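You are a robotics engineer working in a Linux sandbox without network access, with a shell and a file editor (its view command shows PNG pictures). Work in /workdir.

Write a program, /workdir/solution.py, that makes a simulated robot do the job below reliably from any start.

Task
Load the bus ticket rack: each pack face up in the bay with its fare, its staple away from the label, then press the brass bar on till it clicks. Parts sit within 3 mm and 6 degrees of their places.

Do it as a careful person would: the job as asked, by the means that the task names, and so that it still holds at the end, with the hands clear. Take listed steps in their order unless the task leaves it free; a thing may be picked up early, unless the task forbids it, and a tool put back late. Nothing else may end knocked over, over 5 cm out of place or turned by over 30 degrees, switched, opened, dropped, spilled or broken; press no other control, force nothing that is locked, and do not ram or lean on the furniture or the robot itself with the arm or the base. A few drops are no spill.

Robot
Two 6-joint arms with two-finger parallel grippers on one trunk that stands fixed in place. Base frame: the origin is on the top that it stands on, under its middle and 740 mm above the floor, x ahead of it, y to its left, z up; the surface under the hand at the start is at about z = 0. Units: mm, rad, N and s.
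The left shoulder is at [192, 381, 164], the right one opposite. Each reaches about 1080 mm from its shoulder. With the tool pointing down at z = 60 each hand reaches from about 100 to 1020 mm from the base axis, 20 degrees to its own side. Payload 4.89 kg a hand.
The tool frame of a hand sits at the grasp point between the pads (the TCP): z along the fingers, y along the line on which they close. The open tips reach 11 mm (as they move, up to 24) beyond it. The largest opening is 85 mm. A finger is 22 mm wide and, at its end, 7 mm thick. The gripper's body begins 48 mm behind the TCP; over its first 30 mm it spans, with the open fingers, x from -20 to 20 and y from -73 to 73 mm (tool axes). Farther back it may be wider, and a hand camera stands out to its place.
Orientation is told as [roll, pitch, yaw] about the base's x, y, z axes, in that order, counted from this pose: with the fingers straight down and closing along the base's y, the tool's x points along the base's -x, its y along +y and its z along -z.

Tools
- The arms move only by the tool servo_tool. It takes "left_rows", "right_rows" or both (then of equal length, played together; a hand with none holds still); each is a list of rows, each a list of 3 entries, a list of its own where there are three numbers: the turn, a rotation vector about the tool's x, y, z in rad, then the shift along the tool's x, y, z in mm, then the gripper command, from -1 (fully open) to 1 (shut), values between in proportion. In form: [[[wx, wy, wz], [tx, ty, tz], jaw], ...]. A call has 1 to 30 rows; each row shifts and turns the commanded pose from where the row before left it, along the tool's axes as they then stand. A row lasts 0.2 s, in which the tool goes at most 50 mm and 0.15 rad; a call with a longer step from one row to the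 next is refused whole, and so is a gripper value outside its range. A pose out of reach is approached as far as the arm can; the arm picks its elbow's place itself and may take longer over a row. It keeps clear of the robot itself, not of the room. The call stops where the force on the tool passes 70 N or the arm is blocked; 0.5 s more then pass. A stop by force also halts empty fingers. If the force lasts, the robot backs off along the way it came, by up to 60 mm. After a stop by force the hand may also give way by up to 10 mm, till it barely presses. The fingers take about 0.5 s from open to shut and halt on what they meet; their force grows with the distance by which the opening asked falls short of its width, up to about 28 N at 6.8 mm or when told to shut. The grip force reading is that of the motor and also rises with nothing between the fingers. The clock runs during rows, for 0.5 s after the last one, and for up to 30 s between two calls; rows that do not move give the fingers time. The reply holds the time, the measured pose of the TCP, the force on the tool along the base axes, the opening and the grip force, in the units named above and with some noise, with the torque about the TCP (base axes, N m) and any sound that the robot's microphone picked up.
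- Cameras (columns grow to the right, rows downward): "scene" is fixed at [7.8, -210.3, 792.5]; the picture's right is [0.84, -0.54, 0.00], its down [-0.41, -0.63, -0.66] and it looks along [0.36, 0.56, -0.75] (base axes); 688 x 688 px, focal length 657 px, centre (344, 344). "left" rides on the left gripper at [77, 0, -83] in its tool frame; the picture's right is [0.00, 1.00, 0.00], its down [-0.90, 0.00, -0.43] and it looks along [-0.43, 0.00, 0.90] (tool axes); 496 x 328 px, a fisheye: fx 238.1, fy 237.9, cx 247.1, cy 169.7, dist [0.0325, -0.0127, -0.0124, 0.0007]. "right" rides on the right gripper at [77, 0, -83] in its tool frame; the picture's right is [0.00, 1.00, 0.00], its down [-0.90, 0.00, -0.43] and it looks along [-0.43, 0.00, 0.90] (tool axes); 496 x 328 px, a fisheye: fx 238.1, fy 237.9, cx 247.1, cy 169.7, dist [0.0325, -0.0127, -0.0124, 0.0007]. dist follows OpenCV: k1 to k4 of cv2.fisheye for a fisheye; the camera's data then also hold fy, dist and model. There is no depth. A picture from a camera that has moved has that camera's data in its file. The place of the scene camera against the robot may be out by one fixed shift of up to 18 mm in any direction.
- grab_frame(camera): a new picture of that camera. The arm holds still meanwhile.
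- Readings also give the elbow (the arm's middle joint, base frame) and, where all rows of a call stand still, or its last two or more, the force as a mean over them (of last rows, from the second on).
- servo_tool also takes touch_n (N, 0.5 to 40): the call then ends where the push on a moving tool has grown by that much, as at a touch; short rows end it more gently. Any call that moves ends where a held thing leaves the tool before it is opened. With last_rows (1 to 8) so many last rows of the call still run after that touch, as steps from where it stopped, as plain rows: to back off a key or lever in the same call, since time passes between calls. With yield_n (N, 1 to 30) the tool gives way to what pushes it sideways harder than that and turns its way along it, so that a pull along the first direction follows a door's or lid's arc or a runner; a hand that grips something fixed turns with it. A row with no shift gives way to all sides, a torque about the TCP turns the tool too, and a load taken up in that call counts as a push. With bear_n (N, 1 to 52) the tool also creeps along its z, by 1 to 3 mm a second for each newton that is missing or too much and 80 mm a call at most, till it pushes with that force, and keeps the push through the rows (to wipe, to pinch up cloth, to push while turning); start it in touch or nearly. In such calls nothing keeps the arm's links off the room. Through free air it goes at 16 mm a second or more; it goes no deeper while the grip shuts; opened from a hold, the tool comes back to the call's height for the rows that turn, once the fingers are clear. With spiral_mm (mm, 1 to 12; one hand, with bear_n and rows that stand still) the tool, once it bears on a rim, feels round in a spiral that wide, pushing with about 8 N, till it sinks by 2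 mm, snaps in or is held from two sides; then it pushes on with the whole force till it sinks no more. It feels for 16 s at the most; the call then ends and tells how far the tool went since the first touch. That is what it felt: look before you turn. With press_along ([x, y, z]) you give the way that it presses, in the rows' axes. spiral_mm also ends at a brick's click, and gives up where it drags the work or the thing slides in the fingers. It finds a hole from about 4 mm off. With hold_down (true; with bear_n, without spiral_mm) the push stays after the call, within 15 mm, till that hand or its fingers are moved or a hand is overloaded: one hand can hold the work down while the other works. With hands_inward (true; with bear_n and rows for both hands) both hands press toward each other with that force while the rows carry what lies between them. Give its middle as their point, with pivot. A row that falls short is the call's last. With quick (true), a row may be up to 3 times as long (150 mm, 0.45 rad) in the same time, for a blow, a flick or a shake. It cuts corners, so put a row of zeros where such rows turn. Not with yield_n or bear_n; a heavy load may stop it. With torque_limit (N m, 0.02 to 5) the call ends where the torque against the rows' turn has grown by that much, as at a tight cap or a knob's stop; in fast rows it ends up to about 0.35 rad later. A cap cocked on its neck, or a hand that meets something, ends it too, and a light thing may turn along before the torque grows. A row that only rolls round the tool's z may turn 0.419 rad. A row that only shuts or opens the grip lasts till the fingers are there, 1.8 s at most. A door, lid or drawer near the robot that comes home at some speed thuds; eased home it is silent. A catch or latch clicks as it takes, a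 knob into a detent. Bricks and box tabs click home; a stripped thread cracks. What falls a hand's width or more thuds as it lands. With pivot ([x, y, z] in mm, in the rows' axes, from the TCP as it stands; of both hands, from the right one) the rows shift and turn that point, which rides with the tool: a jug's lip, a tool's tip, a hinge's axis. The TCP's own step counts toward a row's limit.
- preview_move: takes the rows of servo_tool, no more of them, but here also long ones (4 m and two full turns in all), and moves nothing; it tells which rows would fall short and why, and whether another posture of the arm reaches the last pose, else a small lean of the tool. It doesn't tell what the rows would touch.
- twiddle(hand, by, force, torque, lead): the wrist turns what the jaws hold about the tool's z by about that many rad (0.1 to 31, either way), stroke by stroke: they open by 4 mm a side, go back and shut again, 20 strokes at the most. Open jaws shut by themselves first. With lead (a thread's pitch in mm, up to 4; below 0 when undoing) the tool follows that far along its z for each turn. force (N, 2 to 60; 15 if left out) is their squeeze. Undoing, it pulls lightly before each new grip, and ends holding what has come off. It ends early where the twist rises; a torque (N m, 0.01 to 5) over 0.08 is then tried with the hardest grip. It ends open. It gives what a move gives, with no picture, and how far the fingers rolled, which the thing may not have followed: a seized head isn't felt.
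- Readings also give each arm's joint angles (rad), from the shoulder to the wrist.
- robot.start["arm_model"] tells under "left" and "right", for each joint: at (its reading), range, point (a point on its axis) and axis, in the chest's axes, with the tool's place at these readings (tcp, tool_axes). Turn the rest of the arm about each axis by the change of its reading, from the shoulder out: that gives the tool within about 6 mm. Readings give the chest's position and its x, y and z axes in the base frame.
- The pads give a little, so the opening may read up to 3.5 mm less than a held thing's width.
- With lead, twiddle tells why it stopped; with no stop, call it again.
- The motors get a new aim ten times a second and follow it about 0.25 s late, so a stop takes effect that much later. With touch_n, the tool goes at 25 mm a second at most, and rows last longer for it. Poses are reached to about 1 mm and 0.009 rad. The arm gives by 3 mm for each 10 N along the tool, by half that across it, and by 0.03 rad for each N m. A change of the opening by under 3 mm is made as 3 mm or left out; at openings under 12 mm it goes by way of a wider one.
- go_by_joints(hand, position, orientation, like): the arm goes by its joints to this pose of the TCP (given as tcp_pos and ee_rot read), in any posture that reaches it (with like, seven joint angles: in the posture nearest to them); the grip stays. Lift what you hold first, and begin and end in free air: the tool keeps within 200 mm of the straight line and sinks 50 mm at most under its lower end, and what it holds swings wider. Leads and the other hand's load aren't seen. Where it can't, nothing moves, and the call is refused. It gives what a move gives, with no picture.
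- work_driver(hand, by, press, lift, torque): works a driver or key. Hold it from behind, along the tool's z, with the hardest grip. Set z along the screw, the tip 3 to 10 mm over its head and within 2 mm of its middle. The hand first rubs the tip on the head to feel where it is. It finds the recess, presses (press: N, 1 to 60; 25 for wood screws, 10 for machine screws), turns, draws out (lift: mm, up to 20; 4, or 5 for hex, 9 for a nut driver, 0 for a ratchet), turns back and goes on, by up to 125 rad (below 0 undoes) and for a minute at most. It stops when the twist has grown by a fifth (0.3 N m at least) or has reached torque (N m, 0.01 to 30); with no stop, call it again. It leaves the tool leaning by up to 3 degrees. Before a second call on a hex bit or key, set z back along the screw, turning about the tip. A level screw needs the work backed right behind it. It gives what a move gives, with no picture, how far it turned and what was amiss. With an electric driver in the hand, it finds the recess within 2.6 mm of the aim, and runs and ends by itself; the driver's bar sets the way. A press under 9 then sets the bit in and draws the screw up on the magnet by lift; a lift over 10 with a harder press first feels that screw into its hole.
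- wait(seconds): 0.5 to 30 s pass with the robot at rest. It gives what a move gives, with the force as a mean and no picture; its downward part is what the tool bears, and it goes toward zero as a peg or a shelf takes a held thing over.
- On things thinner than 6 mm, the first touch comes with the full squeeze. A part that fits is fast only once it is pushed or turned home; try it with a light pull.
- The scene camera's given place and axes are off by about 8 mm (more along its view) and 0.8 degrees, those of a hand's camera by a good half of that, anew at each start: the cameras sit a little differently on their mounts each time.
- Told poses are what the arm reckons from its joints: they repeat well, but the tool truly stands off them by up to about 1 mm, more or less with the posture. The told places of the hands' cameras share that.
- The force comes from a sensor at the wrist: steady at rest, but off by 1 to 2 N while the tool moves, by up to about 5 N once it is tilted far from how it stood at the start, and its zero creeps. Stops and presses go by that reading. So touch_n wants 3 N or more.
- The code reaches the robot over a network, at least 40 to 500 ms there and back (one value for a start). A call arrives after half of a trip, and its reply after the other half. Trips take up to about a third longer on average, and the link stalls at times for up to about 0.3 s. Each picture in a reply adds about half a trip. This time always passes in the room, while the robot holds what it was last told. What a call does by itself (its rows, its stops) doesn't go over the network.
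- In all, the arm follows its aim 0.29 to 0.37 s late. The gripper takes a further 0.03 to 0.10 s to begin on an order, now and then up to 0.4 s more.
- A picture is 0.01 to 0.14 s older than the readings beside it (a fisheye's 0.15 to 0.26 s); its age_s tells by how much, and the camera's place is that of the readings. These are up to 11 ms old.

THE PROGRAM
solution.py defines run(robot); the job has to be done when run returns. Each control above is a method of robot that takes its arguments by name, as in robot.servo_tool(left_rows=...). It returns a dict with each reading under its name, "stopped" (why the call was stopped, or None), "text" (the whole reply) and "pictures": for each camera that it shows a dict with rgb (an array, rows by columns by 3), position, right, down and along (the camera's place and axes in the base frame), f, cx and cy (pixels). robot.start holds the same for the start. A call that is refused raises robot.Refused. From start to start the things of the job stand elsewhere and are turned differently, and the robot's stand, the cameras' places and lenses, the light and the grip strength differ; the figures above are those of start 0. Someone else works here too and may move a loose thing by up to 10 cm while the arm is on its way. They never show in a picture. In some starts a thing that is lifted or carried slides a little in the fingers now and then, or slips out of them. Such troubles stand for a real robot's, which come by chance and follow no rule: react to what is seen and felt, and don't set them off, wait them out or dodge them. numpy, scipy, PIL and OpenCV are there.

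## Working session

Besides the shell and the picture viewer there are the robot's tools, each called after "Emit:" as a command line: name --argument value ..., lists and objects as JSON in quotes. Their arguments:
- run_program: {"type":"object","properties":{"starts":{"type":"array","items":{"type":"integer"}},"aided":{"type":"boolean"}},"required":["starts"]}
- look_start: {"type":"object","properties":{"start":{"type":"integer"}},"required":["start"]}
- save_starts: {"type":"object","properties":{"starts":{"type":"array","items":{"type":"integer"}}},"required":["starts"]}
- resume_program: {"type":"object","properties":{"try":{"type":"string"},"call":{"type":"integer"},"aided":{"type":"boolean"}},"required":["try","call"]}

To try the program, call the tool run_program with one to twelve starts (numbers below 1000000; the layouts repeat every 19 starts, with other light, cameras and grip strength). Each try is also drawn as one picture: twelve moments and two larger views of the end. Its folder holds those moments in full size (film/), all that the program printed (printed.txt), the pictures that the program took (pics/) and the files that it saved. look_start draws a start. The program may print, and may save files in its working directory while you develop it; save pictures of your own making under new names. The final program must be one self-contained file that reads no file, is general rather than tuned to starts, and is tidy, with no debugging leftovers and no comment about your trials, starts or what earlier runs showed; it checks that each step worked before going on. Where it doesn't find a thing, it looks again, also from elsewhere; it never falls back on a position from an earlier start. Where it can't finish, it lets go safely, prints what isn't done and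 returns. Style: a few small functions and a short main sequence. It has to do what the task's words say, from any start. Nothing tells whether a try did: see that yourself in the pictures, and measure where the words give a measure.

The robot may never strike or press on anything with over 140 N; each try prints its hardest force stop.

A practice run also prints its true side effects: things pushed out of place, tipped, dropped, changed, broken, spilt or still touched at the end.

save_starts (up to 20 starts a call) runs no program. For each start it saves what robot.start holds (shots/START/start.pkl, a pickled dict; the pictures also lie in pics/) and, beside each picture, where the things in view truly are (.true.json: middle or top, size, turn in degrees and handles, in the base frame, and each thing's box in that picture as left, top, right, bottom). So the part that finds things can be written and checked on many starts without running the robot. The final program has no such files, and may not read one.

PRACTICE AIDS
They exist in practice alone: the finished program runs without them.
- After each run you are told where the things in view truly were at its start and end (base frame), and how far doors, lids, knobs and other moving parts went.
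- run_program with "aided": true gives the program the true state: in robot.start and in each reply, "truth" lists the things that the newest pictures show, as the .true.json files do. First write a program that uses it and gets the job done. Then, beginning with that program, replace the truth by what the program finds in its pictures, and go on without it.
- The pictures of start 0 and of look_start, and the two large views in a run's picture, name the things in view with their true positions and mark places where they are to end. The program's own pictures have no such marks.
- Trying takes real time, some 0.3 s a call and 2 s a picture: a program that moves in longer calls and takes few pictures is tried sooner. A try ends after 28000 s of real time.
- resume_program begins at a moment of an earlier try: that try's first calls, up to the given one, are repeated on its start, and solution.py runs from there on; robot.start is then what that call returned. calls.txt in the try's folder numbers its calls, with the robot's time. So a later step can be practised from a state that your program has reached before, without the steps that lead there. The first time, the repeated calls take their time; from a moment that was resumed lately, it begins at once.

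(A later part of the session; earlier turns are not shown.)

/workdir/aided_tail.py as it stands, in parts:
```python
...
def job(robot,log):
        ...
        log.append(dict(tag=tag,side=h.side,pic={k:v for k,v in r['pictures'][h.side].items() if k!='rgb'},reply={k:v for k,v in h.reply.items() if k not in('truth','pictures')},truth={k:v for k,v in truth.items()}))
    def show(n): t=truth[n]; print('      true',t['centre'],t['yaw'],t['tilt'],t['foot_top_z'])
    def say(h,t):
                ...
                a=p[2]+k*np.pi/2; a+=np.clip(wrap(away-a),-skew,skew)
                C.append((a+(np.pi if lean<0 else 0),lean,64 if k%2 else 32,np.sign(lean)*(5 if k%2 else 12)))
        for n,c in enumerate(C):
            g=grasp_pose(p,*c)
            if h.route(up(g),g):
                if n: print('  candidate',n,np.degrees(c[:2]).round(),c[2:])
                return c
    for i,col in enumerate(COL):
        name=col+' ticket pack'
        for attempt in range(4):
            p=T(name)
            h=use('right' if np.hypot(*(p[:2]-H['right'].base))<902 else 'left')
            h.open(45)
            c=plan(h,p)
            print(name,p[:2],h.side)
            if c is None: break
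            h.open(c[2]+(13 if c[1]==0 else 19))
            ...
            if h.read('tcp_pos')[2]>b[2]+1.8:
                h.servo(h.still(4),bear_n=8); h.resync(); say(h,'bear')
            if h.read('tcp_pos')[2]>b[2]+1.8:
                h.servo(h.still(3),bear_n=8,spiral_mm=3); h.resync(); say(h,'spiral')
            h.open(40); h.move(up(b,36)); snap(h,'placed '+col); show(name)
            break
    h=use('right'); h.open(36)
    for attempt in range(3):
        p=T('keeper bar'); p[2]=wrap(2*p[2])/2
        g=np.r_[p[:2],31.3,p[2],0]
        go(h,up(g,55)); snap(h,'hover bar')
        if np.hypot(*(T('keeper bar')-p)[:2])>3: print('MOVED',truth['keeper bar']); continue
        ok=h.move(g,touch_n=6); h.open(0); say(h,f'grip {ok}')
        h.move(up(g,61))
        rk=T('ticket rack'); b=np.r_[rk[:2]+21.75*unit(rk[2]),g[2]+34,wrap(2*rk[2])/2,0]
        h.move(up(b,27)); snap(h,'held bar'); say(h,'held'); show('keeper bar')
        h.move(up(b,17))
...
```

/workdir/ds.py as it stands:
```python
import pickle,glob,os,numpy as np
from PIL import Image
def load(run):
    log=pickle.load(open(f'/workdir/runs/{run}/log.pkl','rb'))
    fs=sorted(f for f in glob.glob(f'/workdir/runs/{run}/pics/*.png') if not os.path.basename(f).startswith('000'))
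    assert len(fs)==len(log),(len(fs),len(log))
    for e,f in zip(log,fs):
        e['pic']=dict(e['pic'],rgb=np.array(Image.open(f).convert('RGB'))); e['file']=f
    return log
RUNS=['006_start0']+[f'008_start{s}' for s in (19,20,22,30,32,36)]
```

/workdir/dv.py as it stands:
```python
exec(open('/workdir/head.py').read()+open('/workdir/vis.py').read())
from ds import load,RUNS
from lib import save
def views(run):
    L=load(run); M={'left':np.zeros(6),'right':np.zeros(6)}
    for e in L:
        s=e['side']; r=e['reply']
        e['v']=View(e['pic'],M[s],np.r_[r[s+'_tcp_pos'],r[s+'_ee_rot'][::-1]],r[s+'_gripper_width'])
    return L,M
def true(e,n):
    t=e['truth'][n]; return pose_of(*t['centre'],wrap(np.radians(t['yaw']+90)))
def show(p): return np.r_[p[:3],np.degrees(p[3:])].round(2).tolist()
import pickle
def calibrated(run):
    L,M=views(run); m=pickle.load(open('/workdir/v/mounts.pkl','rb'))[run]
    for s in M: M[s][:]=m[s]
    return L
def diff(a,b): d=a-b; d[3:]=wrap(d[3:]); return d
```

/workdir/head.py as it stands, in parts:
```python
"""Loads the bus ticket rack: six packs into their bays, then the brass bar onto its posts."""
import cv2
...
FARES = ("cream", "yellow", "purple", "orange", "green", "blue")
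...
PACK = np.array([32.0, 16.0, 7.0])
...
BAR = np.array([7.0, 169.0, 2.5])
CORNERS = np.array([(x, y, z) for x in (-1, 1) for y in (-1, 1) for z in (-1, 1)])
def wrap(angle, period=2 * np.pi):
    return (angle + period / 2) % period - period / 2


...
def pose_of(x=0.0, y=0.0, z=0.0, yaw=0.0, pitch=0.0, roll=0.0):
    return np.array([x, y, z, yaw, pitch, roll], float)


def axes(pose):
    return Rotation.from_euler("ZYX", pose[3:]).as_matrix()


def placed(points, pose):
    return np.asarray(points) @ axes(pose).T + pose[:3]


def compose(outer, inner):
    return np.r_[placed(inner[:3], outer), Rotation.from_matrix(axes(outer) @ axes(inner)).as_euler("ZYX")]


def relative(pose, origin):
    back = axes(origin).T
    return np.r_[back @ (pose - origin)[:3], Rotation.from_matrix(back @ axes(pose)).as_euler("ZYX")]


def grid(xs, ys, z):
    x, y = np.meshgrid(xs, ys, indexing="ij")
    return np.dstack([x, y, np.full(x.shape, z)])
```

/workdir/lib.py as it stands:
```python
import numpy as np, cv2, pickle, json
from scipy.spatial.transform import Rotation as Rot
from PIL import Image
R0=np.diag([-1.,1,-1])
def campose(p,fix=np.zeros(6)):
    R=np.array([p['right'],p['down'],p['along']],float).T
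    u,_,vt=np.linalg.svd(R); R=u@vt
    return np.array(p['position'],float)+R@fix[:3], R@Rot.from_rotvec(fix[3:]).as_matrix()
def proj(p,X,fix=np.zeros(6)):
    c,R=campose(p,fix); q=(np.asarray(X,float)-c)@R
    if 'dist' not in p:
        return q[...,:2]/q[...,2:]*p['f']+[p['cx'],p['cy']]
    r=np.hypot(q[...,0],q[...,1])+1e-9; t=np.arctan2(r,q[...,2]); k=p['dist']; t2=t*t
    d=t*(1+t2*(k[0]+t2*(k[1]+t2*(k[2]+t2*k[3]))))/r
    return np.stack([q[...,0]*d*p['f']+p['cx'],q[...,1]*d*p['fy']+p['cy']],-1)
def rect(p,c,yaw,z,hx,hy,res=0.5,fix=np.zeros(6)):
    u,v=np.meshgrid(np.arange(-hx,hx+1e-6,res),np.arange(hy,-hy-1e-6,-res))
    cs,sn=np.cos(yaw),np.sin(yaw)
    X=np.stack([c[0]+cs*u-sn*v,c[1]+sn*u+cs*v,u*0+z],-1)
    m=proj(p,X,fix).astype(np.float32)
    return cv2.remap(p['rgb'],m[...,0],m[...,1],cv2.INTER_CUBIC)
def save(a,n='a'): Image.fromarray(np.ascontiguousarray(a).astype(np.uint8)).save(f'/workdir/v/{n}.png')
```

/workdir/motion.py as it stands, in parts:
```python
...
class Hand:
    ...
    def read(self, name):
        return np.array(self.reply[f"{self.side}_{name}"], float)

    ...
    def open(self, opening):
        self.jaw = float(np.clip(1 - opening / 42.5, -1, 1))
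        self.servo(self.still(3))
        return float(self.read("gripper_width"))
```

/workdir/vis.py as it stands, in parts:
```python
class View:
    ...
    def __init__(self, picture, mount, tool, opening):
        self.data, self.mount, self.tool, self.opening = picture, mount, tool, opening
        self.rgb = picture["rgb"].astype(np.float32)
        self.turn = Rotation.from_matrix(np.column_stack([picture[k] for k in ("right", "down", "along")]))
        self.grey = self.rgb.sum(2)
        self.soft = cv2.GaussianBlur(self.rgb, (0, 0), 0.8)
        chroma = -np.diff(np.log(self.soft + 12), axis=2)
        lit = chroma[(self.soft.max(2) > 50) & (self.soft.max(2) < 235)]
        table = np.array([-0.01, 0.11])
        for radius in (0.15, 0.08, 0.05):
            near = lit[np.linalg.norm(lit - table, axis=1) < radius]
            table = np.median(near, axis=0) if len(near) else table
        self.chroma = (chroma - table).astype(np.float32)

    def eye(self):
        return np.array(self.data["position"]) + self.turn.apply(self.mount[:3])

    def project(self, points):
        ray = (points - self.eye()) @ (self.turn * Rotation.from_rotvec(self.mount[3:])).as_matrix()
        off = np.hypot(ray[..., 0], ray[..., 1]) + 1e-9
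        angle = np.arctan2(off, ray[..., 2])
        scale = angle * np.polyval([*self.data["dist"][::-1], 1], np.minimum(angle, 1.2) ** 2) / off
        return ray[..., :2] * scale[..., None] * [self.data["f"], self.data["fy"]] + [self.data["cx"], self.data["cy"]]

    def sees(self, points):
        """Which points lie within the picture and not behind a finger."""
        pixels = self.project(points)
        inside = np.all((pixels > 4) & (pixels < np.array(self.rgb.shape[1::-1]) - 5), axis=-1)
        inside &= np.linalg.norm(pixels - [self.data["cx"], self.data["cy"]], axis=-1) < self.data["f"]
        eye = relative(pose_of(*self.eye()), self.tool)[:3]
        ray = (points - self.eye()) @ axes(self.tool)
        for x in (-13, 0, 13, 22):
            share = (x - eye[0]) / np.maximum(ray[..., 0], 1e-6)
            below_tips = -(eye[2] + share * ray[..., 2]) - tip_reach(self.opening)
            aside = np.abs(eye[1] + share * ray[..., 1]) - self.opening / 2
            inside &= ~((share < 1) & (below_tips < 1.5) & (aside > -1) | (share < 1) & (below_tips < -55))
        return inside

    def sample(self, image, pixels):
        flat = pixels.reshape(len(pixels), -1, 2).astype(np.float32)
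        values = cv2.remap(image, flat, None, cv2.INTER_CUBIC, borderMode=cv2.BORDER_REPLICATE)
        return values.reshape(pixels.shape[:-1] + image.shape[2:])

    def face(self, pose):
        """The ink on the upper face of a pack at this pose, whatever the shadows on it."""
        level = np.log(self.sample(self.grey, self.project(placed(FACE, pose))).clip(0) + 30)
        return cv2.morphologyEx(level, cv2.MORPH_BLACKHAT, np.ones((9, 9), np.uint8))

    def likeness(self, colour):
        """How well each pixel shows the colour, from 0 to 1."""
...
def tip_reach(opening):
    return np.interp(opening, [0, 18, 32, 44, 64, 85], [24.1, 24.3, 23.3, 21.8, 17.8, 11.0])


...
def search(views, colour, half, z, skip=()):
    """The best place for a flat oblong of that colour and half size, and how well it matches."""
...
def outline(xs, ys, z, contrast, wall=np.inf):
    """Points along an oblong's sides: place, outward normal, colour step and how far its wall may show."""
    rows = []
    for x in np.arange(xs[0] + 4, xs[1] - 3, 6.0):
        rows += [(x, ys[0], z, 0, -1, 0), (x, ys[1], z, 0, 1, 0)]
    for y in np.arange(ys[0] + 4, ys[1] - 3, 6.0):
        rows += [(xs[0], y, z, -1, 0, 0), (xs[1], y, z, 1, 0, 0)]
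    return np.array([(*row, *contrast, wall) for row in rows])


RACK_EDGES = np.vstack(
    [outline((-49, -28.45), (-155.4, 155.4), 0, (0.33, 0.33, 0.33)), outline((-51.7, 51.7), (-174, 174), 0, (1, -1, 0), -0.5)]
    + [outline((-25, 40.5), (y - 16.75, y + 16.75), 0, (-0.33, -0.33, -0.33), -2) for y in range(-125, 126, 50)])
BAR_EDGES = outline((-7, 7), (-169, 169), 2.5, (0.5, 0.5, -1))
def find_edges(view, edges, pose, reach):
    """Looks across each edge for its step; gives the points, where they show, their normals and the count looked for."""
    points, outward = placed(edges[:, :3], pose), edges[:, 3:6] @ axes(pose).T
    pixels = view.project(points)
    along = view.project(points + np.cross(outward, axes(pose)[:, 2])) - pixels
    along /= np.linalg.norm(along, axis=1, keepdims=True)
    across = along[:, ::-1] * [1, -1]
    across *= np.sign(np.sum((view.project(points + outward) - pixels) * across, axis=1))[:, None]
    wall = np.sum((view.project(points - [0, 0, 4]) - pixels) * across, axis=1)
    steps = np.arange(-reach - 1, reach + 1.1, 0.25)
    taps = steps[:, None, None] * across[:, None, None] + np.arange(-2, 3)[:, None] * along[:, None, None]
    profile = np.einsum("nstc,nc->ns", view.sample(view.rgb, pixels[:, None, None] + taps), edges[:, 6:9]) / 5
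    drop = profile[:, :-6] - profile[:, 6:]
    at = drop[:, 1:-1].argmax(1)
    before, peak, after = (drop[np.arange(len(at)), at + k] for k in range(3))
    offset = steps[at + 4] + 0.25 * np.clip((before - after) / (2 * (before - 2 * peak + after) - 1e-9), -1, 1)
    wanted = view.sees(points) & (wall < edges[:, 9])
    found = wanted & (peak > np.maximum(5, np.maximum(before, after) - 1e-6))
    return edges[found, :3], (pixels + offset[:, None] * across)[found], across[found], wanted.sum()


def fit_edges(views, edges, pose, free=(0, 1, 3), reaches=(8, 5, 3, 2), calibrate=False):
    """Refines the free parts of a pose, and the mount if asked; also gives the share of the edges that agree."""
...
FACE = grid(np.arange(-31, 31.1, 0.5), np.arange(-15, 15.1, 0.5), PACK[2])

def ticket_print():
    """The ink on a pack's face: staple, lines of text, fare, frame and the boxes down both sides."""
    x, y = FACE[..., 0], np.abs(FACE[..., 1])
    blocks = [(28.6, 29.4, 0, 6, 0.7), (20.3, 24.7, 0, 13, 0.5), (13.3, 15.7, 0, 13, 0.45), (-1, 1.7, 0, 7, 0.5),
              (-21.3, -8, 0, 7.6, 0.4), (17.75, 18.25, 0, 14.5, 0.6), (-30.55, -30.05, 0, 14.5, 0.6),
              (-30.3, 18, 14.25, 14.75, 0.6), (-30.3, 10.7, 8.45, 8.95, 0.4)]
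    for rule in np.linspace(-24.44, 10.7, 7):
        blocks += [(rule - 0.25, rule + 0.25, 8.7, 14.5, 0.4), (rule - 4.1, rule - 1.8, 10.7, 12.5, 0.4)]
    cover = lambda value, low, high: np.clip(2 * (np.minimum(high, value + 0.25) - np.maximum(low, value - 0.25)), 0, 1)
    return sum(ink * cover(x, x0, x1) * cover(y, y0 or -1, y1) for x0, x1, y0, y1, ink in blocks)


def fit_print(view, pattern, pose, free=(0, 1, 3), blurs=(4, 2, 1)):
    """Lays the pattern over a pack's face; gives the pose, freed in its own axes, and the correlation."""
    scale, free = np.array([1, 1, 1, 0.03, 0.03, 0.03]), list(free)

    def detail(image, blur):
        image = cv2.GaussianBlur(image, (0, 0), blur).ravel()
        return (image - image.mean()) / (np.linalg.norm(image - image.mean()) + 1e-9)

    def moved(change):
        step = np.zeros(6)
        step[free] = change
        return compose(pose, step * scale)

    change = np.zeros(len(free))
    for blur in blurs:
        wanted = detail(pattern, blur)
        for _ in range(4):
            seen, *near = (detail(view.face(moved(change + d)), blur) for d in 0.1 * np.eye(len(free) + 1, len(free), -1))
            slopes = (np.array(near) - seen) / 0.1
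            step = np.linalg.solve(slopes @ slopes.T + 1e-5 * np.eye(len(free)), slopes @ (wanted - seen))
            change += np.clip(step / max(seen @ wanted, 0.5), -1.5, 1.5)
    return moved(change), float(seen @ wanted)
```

View /workdir/v/a.png

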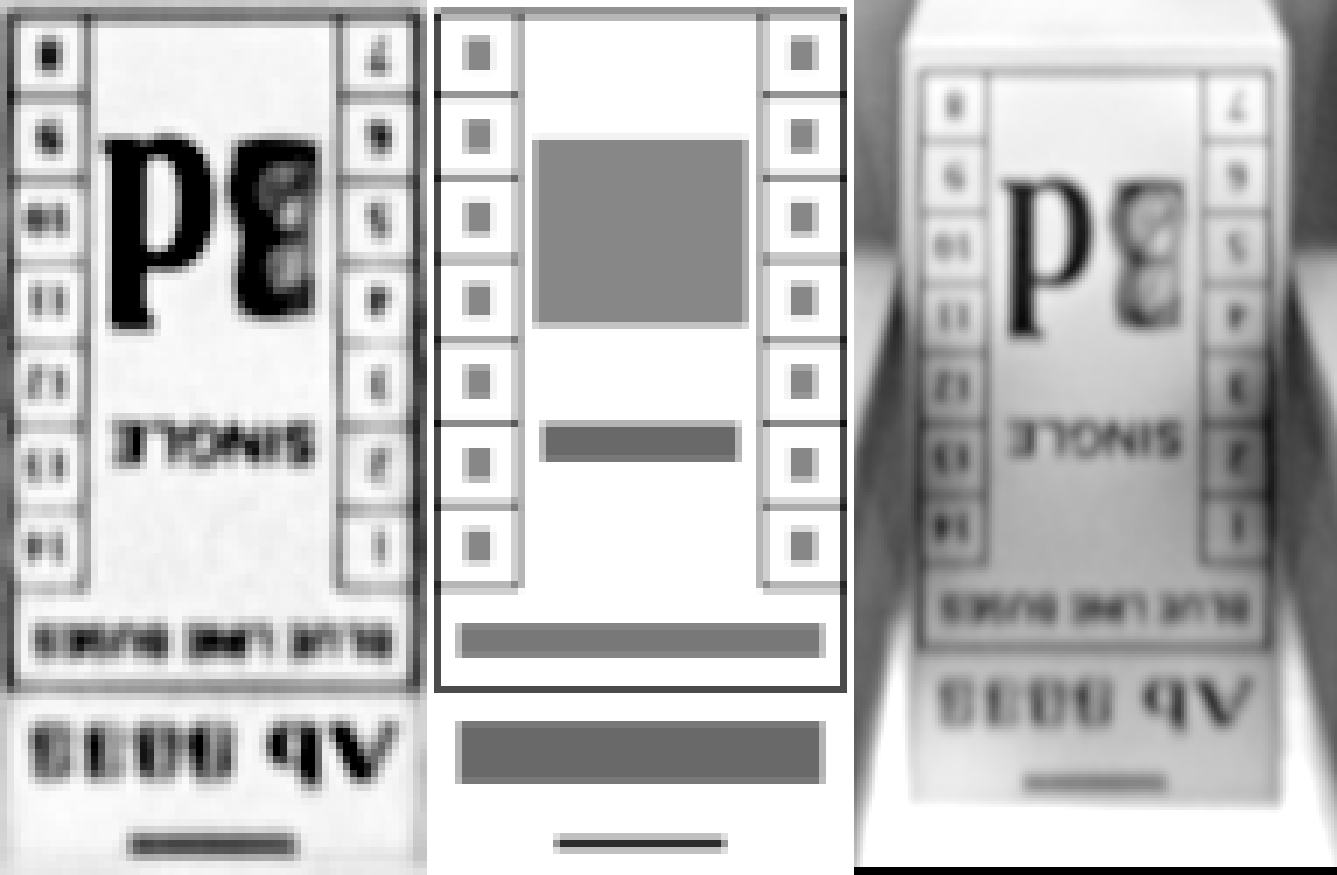

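```bash
cd /workdir && python3 - <<'E'
s=open('vis.py').read()
a=s.index("def ticket_print():"); b=s.index("def fit_print(")
s=s[:a]+'''def ticket_print():
    """The ink on a pack's face: staple, lines of text, fare, frame and the boxes down both sides."""
    blocks = [(28.3, 29.7, -6, 6, 0.45), (20.3, 24.6, -13, 13, 0.45), (13.3, 15.7, -12.8, 12.8, 0.5), (-1.1, 1.9, -7.2, 7.2, 0.5),
              (-21.4, -7.9, -7, -4.7, 1), (-21.2, -12.4, -2, 0.1, 1), (-21.4, -8.4, 1.6, 7.4, 0.6),
              (17.7, 18.2, -14.5, 14.5, 0.7), (-30.55, -30.05, -14.5, 14.5, 0.7)]
    for side in (-1, 1):
        strips = [(-30.3, 18, 14.5, 0.25, 0.7), (-30.3, 10.7, 8.8, 0.25, 0.45)]
        for rule in np.linspace(-24.44, 10.7, 7):
            strips += [(rule - 0.25, rule + 0.25, 11.65, 2.85, 0.4), (rule - 4, rule - 1.8, 11.7, 0.9, 0.45)]
        blocks += [(x0, x1, side * y - half, side * y + half, ink) for x0, x1, y, half, ink in strips]
    cover = lambda value, low, high: np.clip(2 * (np.minimum(high, value + 0.25) - np.maximum(low, value - 0.25)), 0, 1)
    return sum(ink * cover(FACE[..., 0], x0, x1) * cover(FACE[..., 1], y0, y1) for x0, x1, y0, y1, ink in blocks)


'''+s[b:]
open('vis.py','w').write(s)
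E
cat > t.py <<'E'
from dv import *
import time
P=ticket_print(); E=[];H=[];Q=[]
for r in RUNS:
    L=calibrated(r)
    for e in L:
        k=e['tag'].split(); v=e['v']
        if len(k)<2: continue
        if k[1]=='bar':
            t=true(e,'keeper bar'); t[2]=e['truth']['keeper bar']['foot_top_z'][0]+2.5; t[3]=wrap(t[3],np.pi)
            if k[0]=='held' and v.opening<10: continue
            s,p=search([v],'brass',BAR,t[2]+2)
            p[2]=t[2]
            q,a=fit_edges([v],BAR_EDGES,p); q2,a2=fit_edges([v],BAR_EDGES,q,free=(0,1,2,3),reaches=(3,2))
            print(r[9:],e['tag'],round(s,2),np.round(show(diff(q,t)),1)[:4],round(a,2),np.round(show(diff(q2,t)),1)[:4],round(a2,2), relative(q2,v.tool)[:3].round(1))
            continue
        n=k[1]+' ticket pack'
        if e['truth'][n]['tilt']>90:
            q,c=max((fit_print(v,P,true(e,n)+pose_of(yaw=f)) for f in(0,np.pi)),key=lambda c:c[1]); print('DOWN',e['tag'],round(c,2),v.face(q).mean()); continue
        t=true(e,n)
        if k[0]=='held' and v.opening>25:
            p=compose(v.tool,pose_of(z=-21.3,yaw=0 if abs(wrap(v.tool[3]-t[3]))<1 else np.pi))
            q,c=fit_print(v,P,p,free=(0,1,2)); q2,c2=fit_print(v,P,q,free=(0,1,2,4),blurs=(1.5,1))
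            E.append(np.r_[relative(q,t)[:3],relative(q,v.tool)[1],c,np.degrees(relative(q2,q)[4]),v.face(q).mean()])
        if k[0]=='hover' and (r,k[1])!=('008_start19','green'):
            C=[fit_print(v,P,t+pose_of(2,-1,yaw=f+.05)) for f in (0,np.pi)]; d=relative(C[0][0],t)
            H.append(np.r_[d[:2],np.degrees(d[3]),C[0][1],C[1][1],v.face(C[0][0]).mean()])
        if k[0]=='placed' and (r,k[1])!=('008_start19','green'):
            rk,a=fit_edges([v],RACK_EDGES,true(e,'ticket rack')+pose_of(z=1))
            bay=compose(rk,pose_of(7.75,125-50*FARES.index(k[1]),3))
            q,c=fit_print(v,P,bay); q2,c2=fit_print(v,P,q,free=range(6),blurs=(1.5,1)); d=relative(q,bay)
            Q.append(np.r_[d[:2],np.degrees(d[3]),c,a,show(relative(q2,bay))])
np.set_printoptions(precision=2,suppress=True,linewidth=150)
for n,A in(('held',E),('hover',H),('placed',Q)):
    A=np.array(A); print(n,len(A)); print(A.mean(0),A.std(0),A.min(0),A.max(0),sep='\n')
E
python3 t.py
```

```text
0 hover bar 0.95 [ 0.6 -0.1  0.  -0. ] 0.95 [ 0.7 -0.  -0.  -0. ] 0.95 [  1.7  -0.2 -83.5]
0 gripped bar 0.09 [ -25.1   80.3    0.  -103.6] 0.08 [ -25.3   79.     1.6 -104. ] 0.1 [-23.7  79.9 -27.2]
0 held bar 0.09 [-39.8  61.3   0.   42. ] 0.15 [-37.3  64.   -5.2  42. ] 0.1 [-32.9  65.6 -34.7]
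0 touch bar 0.09 [ 31.  -14.    0.   36.8] 0.18 [28.7 -8.2 -2.1 36.5] 0.2 [ 28.8 -10.1 -30.5]
0 pressed bar 0.09 [-61.2 106.9   0.   33.9] 0.09 [-62.  106.3   2.9  32.4] 0.11 [-56.  109.1 -22.8]
0 placed bar 0.61 [-0.7 -0.   0.   0.3] 0.61 [-0.4  0.7 -0.6  0.3] 0.59 [  0.3   0.2 -53.6]
20 hover bar 0.94 [-0.7 -0.3  0.  -0.4] 0.98 [-0.8 -0.3  0.1 -0.4] 0.98 [ -0.4   0.5 -82.3]
20 held bar 0.08 [ 29.4 -18.2   0.   40.2] 0.16 [ 30.8 -17.   -2.1  41.4] 0.11 [ 29.7 -18.2 -30.4]
20 placed bar 0.68 [-0.4  0.6  0.  -0.3] 0.82 [-0.1 -0.  -0.5 -0.3] 0.82 [ -0.4   0.1 -54.4]
22 hover bar 0.93 [-1.  -0.   0.  -0.1] 0.97 [-1.   0.2 -0.2 -0.1] 0.97 [ -1.6   0.2 -84.1]
22 held bar 0.08 [-26.   82.2   0.   25.1] 0.13 [-28.7  81.1   4.6  25.3] 0.13 [-31.4  80.7 -24.2]
22 placed bar 0.66 [-1.5 -0.5  0.   0.4] 0.68 [-1.2  0.2 -0.7  0.4] 0.63 [ -1.1  -0.9 -54.6]
30 hover bar 0.91 [-0.8  0.2  0.  -0.2] 0.95 [-0.8  0.3  0.2 -0.2] 0.96 [ -1.3   0.2 -83.6]
30 placed bar 0.12 [-113.4 -160.4    0.     3. ] 0.21 [-115.9 -158.2    7.9    3.5] 0.25 [  23.7 -214.2  -82.9]
32 hover bar 0.95 [-0.2  0.   0.  -0. ] 0.97 [-0.1  0.  -0.2 -0. ] 0.97 [  0.5   0.1 -84. ]
32 held bar 0.08 [ 31.4 -14.8   0.   43.4] 0.11 [ 26.6 -19.3   9.1  42.6] 0.16 [ 26.7 -19.5 -19.1]
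32 placed bar 0.6 [-0.3  0.   0.  -0.4] 0.55 [-0.1 -0.4 -0.5 -0.3] 0.58 [  0.3  -0.8 -55. ]
DOWN held orange 0.1 0.04516635
DOWN hover orange 0.11 0.051258262
DOWN held orange 0.21 0.054790612
DOWN placed orange 0.12 0.039843645
36 hover bar 0.95 [-0.8  0.6  0.  -0.9] 0.97 [-0.6  0.5 -0.3 -0.9] 0.97 [ -0.2   0.9 -83.2]
36 held bar 0.08 [ 28.  -11.8   0.   32.4] 0.17 [ 27.2 -15.3   3.   32.2] 0.17 [ 23.9 -19.7 -26.7]
36 placed bar 0.79 [-0.2  0.3  0.   0.6] 0.67 [ 0.1  0.7 -0.6  0.6] 0.7 [ -0.3   0.7 -54.7]
held 38
[ 0.36  0.02  0.33 -0.03  0.8  -0.22  0.18]
[0.69 0.47 0.42 0.31 0.02 0.49 0.03]
[-1.08 -0.92 -0.42 -0.45  0.77 -1.49  0.12]
[1.97 0.69 1.2  0.56 0.83 0.72 0.24]
hover 47
[0.18 0.35 2.17 0.73 0.19 0.14]
[0.57 0.64 2.07 0.05 0.03 0.03]
[-1.2  -1.3  -0.08  0.6   0.11  0.08]
[2.01 2.01 7.28 0.79 0.25 0.22]
placed 38
[ 0.33  0.08  0.59  0.79  0.82  0.82  0.4  -0.69  0.85 -0.69  2.56]
[0.48 0.34 0.41 0.02 0.07 0.79 0.33 0.94 0.46 0.74 0.88]
[-0.96 -0.83 -0.26  0.74  0.58 -1.14 -0.49 -2.47 -0.16 -2.31  0.4 ]
[1.   0.79 1.66 0.82 0.93 2.31 1.01 0.92 1.93 0.5  3.97]
```

```bash
cd /workdir && python3 - <<'E'
s=open('vis.py').read()
a=s.index("        for x in (-13, 0, 13, 22):"); b=s.index("        return inside")
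s=s[:a]+'''        for x in (-13, 0, 13):
            share = (x - eye[0]) / np.maximum(ray[..., 0], 1e-6)
            over_tips = eye[2] + share * ray[..., 2] + tip_reach(self.opening)
            aside = np.abs(eye[1] + share * ray[..., 1]) - self.opening / 2
            finger = (over_tips > -1.5) & (aside > -1) & (aside < np.maximum(14, 1.2 * over_tips - 10))
            inside &= (share > 1) | ~finger & (over_tips < 50)
'''+s[b:]
a=s.index("def fit_print(")
s=s[:a]+'''def climb(score, pose, free, stride):
    """The pose nearby with the best score, and that score. The free parts are in the thing's own axes."""
    def moved(change):
        step = np.zeros(6)
        step[list(free)] = change
        return compose(pose, step * [1, 1, 1, 0.04, 0.04, 0.04])

    simplex = stride * np.eye(len(free) + 1, len(free), -1)
    best = minimize(lambda change: -score(moved(change)), simplex[0], method="Nelder-Mead",
                    options={"initial_simplex": simplex, "xatol": stride / 15, "fatol": 1.0})
    return moved(best.x), -best.fun


def fit_print(view, pose, free=(0, 1, 3), blurs=(4, 1.5, 0.8)):
    """Lays the print over a pack's upper face; gives the pose and the correlation."""
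    def soften(image):
        image = cv2.GaussianBlur(image, (0, 0), blur).ravel()
        return (image - image.mean()) / (np.linalg.norm(image - image.mean()) + 1e-9)

    for blur in blurs:
        wanted = soften(ticket_print())
        pose, match = climb(lambda pose: soften(view.face(pose)) @ wanted, pose, free, blur / 2)
    return pose, match
'''
open('vis.py','w').write(s)
E
sed -i 's/fit_print(v,P,/fit_print(v,/g' t.py && time python3 t.py | grep -v "hover bar"
cat > t2.py <<'E'
from dv import *
L=calibrated('008_start22'); ims=[]
for tag in ('survey','hover green','held green','held bar'):
    v=[e for e in L if e['tag']==tag][0]['v']; im=v.data['rgb'].copy()
    P=grid(np.arange(-100,900,2.),np.arange(-400,800,2.),0.).reshape(-1,3); P=P[~v.sees(P)]; m=v.project(P).round().astype(int)
    ok=(m[:,0]>=0)&(m[:,0]<496)&(m[:,1]>=0)&(m[:,1]<328); im[m[ok,1],m[ok,0],0]=160
    if tag=='held bar':
        t=compose(v.tool,pose_of(z=-28.8)); q,a=fit_edges([v],BAR_EDGES,t); _,seen,_,_=find_edges(v,BAR_EDGES,q,2)
        for x,y in seen.round().astype(int): im[y,x]=(0,255,255)
    ims.append(im)
save(cv2.resize(np.vstack([np.hstack(ims[:2]),np.hstack(ims[2:])]),None,fx=1.5,fy=1.5))
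E
python3 t2.py
```

```text
0 gripped bar 0.82 [ 0.8 -0.1  0.  -0. ] 0.97 [ 0.6 -0.1  0.3 -0. ] 0.97 [  0.8   0.4 -28.4]
0 held bar 0.73 [ 0.8 -1.2  0.   0.2] 0.6 [-0.1  0.2  1.1  0.2] 0.62 [  0.9  -0.  -28.8]
0 touch bar 0.71 [0.2 1.  0.  0.2] 0.66 [ 0.2  1.  -0.1  0.2] 0.64 [  0.8   0.6 -28.4]
0 pressed bar 0.7 [-0.5  0.5  0.   0.2] 0.66 [-0.6  0.6  0.1  0.2] 0.66 [ -0.4   0.3 -25.9]
0 placed bar 0.78 [-0.6  1.3  0.   0.3] 0.69 [-0.3  0.8 -0.5  0.3] 0.65 [  0.4   0.3 -53.5]
20 held bar 0.73 [-0.1  0.2  0.  -0.4] 0.64 [-0.4  0.3  0.4 -0.4] 0.65 [ -1.  -0. -28.]
20 placed bar 0.77 [-0.5  0.4  0.  -0.2] 0.85 [-0.2 -0.2 -0.6 -0.2] 0.86 [ -0.5  -0.1 -54.5]
22 held bar 0.72 [-0.6 -0.2  0.   0.1] 0.59 [-0.4  0.  -0.3  0.1] 0.58 [ -1.5   0.3 -29.3]
22 placed bar 0.77 [-1.4 -0.5  0.   0.4] 0.61 [-1.1  0.1 -0.7  0.4] 0.61 [ -1.1  -1.  -54.6]
30 placed bar 0.13 [-132.1  -45.1    0.   -92.3] 0.22 [-132.2  -40.     8.2  -92.2] 0.24 [  9.2 -95.8 -82.1]
32 held bar 0.71 [-0.2 -0.2  0.  -0.2] 0.59 [-0.  -0.3 -0.3 -0.2] 0.59 [  0.3  -0.1 -28.5]
32 placed bar 0.77 [-0.2 -0.2  0.  -0.4] 0.67 [ 0.  -0.4 -0.5 -0.4] 0.68 [  0.4  -0.8 -55. ]
DOWN held orange 0.12 0.037085436
DOWN hover orange 0.18 0.033213656
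DOWN held orange 0.24 0.05097466
DOWN placed orange 0.13 0.04310278
36 held bar 0.75 [ 0.9  3.5  0.  -0.5] 0.64 [ 0.3  2.3  1.  -0.5] 0.65 [  0.2   1.9 -28.9]
36 placed bar 0.79 [-0.   0.4  0.   0.5] 0.67 [ 0.1  0.7 -0.4  0.5] 0.66 [ -0.2   0.6 -54.5]
held 38
[ 0.2  -0.01  0.43 -0.05  0.79  0.08  0.18]
[0.69 0.46 0.35 0.31 0.02 0.33 0.03]
[-1.26 -0.97 -0.4  -0.5   0.75 -0.6   0.12]
[1.82 0.67 1.32 0.54 0.82 0.74 0.24]
hover 47
[ 0.18 -0.02  0.84  0.74  0.19  0.14]
[0.58 0.63 1.72 0.05 0.03 0.03]
[-1.19 -1.32 -0.42  0.58  0.11  0.08]
[2.04 1.88 7.18 0.78 0.26 0.22]
placed 38
[0.33 0.01 0.28 0.77 0.82 0.23 0.09 0.15 0.34 0.03 0.75]
[0.46 0.36 0.45 0.02 0.07 0.44 0.36 0.16 0.45 0.33 0.44]
[-0.77 -0.94 -0.74  0.73  0.6  -0.78 -0.85 -0.33 -0.6  -0.65 -0.27]
[1.03 0.75 1.19 0.8  0.95 0.94 0.79 0.63 1.63 0.68 1.57]
real	1m58.735s
user	1m32.465s
sys	0m1.085s
```

View /workdir/v/a.png

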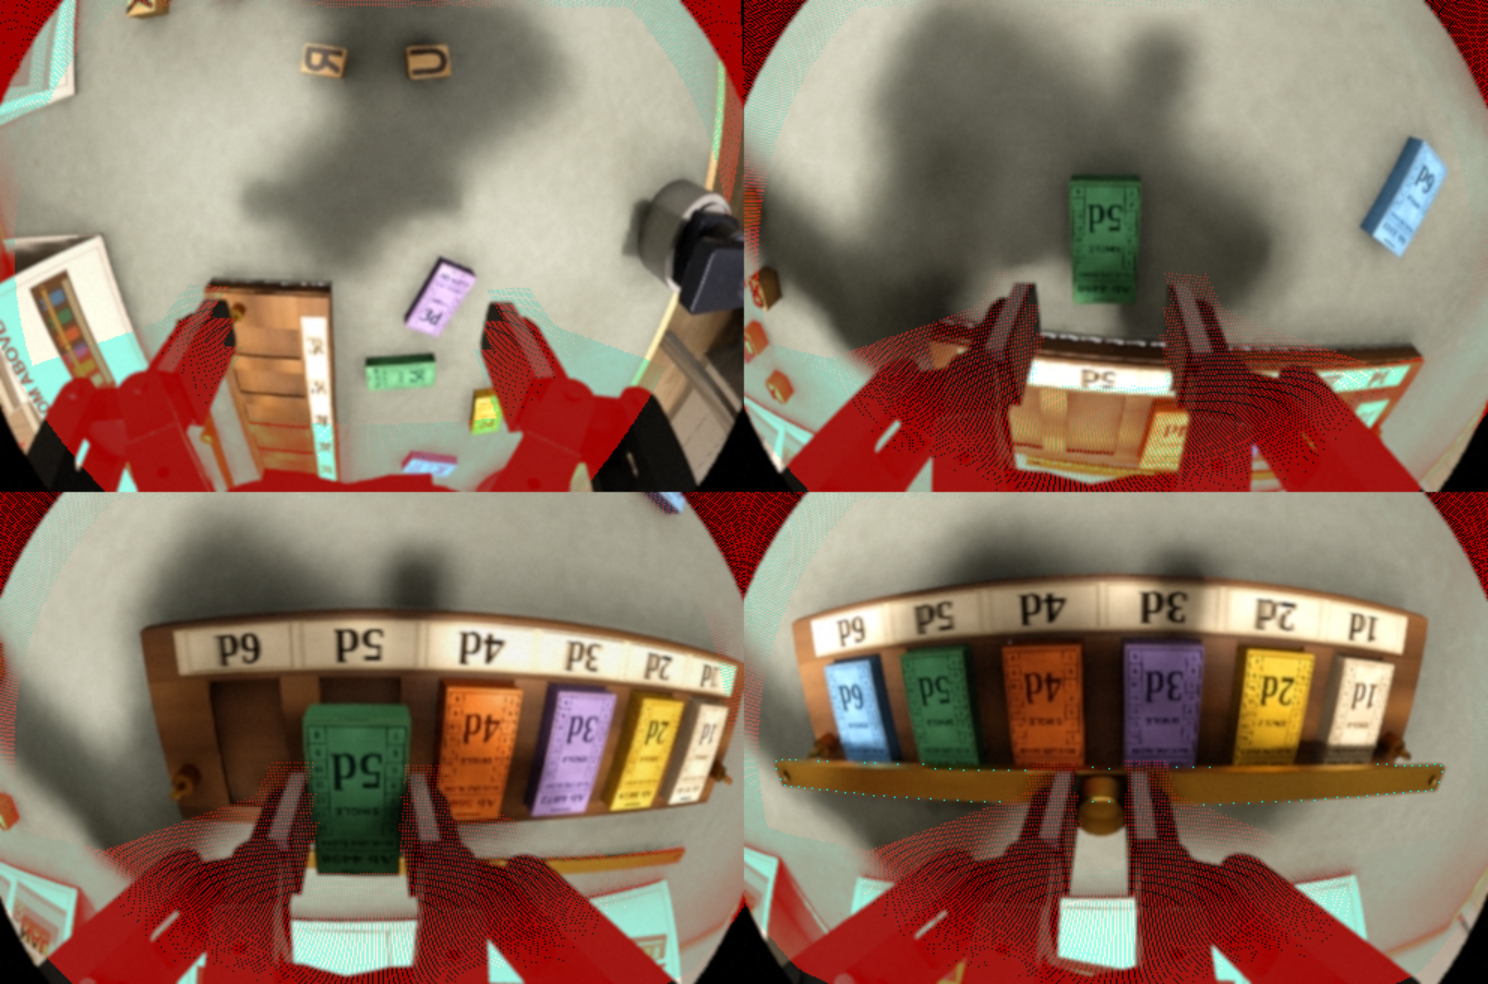

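```bash
cd /workdir && python3 - <<'E'
import pickle,numpy as np
A=[]
for i in range(19):
    s=pickle.load(open(f'shots/{i}/start.pkl','rb'))
    A.append(np.r_[s['left_tcp_pos'],s['left_ee_rot'],s['right_tcp_pos'],s['right_ee_rot'],s['arm_model']['left']['point'][0],s['chest position']])
np.set_printoptions(precision=2,suppress=True,linewidth=170)
print(np.min(A,0)); print(np.max(A,0))
E
python3 - <<'E'
s=open('/workdir/vis.py').read()
s=s.replace('''            over_tips = eye[2] + share * ray[..., 2] + tip_reach(self.opening)
''','''            height = eye[2] + share * ray[..., 2]
            over_tips = height + tip_reach(self.opening)
''').replace("~finger & (over_tips < 50)","~finger & (height < 42)")
s=s.replace('''    def sample(self, image''','''    def covered(self, pose, half):
        """The pixels that a box of that half size covers."""
        hull = cv2.convexHull(np.int32(8 * self.project(placed(CORNERS * half, pose))))
        return cv2.fillConvexPoly(np.zeros(self.grey.shape, np.uint8), hull, 1, shift=3)

    def sample(self, image''')
s=s.replace('''        self.chroma = (chroma - table).astype(np.float32)
''','''        self.chroma = (chroma - table).astype(np.float32)
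        self.hidden = np.zeros(self.grey.shape, np.float32)

    def hide(self, packs):
        """Marks what these packs hide, so that no edge is looked for there."""
        self.hidden = sum((self.covered(pack, PACK + 2) for pack in packs), 0 * self.hidden)
''')
s=s.replace("wanted = view.sees(points) & (wall < edges[:, 9])","wanted = view.sees(points) & (wall < edges[:, 9]) & (view.sample(view.hidden, pixels)< 0.1)".replace(")< ",") < "))
a=s.index("    rows = []\n    for x in np.arange(xs[0]"); b=s.index("    return np.array([(*row")
s=s[:a]+'''    spread = lambda low, high: np.linspace(low + 2.5, high - 2.5, max(6, int((high - low) / 6)))
    rows = [(x, y, z, 0, way, 0) for x in spread(*xs) for y, way in zip(ys, (-1, 1))]
    rows += [(x, y, z, way, 0, 0) for y in spread(*ys) for x, way in zip(xs, (-1, 1))]
'''+s[b:]
s=s.replace('''def fit_print(view''','''def fit_shape(views, colour, pose, free):
    """Lays a pack's silhouette over the colour; gives the pose and the net count of pixels explained."""
    gains = [(view.likeness(colour) - 0.5).astype(np.float32) for view in views]

    def gain(pose):
        masks = [view.covered(pose, PACK) for view in views]
        return sum(cv2.mean(g, mask)[0] * cv2.countNonZero(mask) for g, mask in zip(gains, masks))

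    for stride in (5, 2):
        pose, score = climb(gain, pose, free, stride)
    return pose, score


def fit_print(view''').replace("blurs=(4, 1.5, 0.8)","blurs=(3, 1.5, 0.8)").replace('"fatol": 1.0','"fatol": np.inf')
s=s.replace("cover(FACE[..., 0], x0, x1)","cover(FACE[..., 0] - 0.25, x0, x1)")
open('/workdir/vis.py','w').write(s)
E
cat > t.py <<'E'
from dv import *
import time
H=[];R=[];S=[]
for r in RUNS:
    L=calibrated(r); loaded=[]
    for e in L:
        k=e['tag'].split(); v=e['v']
        if len(k)<2 or k[1]=='bar' or (r,k[1])==('008_start19','green'): continue
        n=k[1]+' ticket pack'; t=true(e,n)
        if k[0]=='hover':
            t0=time.time(); s,p=search([v],k[1],PACK,12); p[2]=7; t1=time.time()
            p,g=fit_shape([v],k[1],p,(0,1,3)); t2=time.time(); d0=relative(p,t)
            C=sorted([fit_print(v,p+pose_of(yaw=f)) for f in (0,np.pi)],key=lambda c:-c[1]); d=relative(C[0][0],t)
            if e['truth'][n]['tilt']<90: H.append(np.r_[d0[:2],np.degrees(wrap(d0[3],np.pi)),g/v.covered(p,PACK).sum(),d[:2],np.degrees(d[3]),C[0][1],C[1][1],t1-t0,t2-t1,time.time()-t2])
        if k[0]=='held' and v.opening>25:
            t0=true(e,'ticket rack')+pose_of(z=1)
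            v.hide([true(e,c+' ticket pack') for c in loaded]+[t])
            a=[fit_edges([v],RACK_EDGES,t0+pose_of(*o),reaches=rs) for o,rs in(((0,0),(3,2)),((1,-1),(3,2)),((3,-3),(10,5,3,2)),((-3,3,0,.02),(10,5,3,2)))]
            R.append(np.r_[[x[1] for x in a],[np.abs(x[0]-a[0][0])[:2].max() for x in a[1:]]])
        if k[0]=='placed': loaded.append(k[1])
np.set_printoptions(precision=2,suppress=True,linewidth=150)
for n,A in(('hover',H),('rack',R)):
    A=np.array(A); print(n,len(A)); print(A.mean(0),A.std(0),A.min(0),A.max(0),sep='\n')
print(np.array(R)[np.array(R)[:,4:].max(1)>.3])
E
python3 t.py
```

```text
[298.1 459.5 242.3   0.   -0.   -0.  384.7   5.9 242.8  -0.   -0.   -0.   60.  420.    0.   -0.2  -0.2 163.9]
[471.5 780.4 338.1   0.    0.    0.  560.3  97.2 350.9   0.    0.    0.   60.  420.    0.    0.1   0.3 164.1]
hover 47
[ 1.11 -0.05 -0.21  0.45 -0.07 -0.18  0.25  0.75  0.19  0.43  0.04  0.42]
[2.31 1.21 0.52 0.05 0.57 0.49 0.32 0.02 0.02 0.12 0.02 0.19]
[-2.8  -7.43 -2.06  0.31 -1.46 -1.35 -0.31  0.65  0.12  0.27  0.02  0.19]
[10.22  1.7   0.57  0.49  1.73  0.9   1.12  0.78  0.26  0.86  0.13  1.02]
rack 39
[0.91 0.91 0.91 0.91 0.02 0.01 0.01]
[0.05 0.04 0.05 0.05 0.02 0.02 0.02]
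[0.74 0.78 0.75 0.74 0.   0.   0.  ]
[1.   1.   1.   1.   0.09 0.08 0.08]
[]
```

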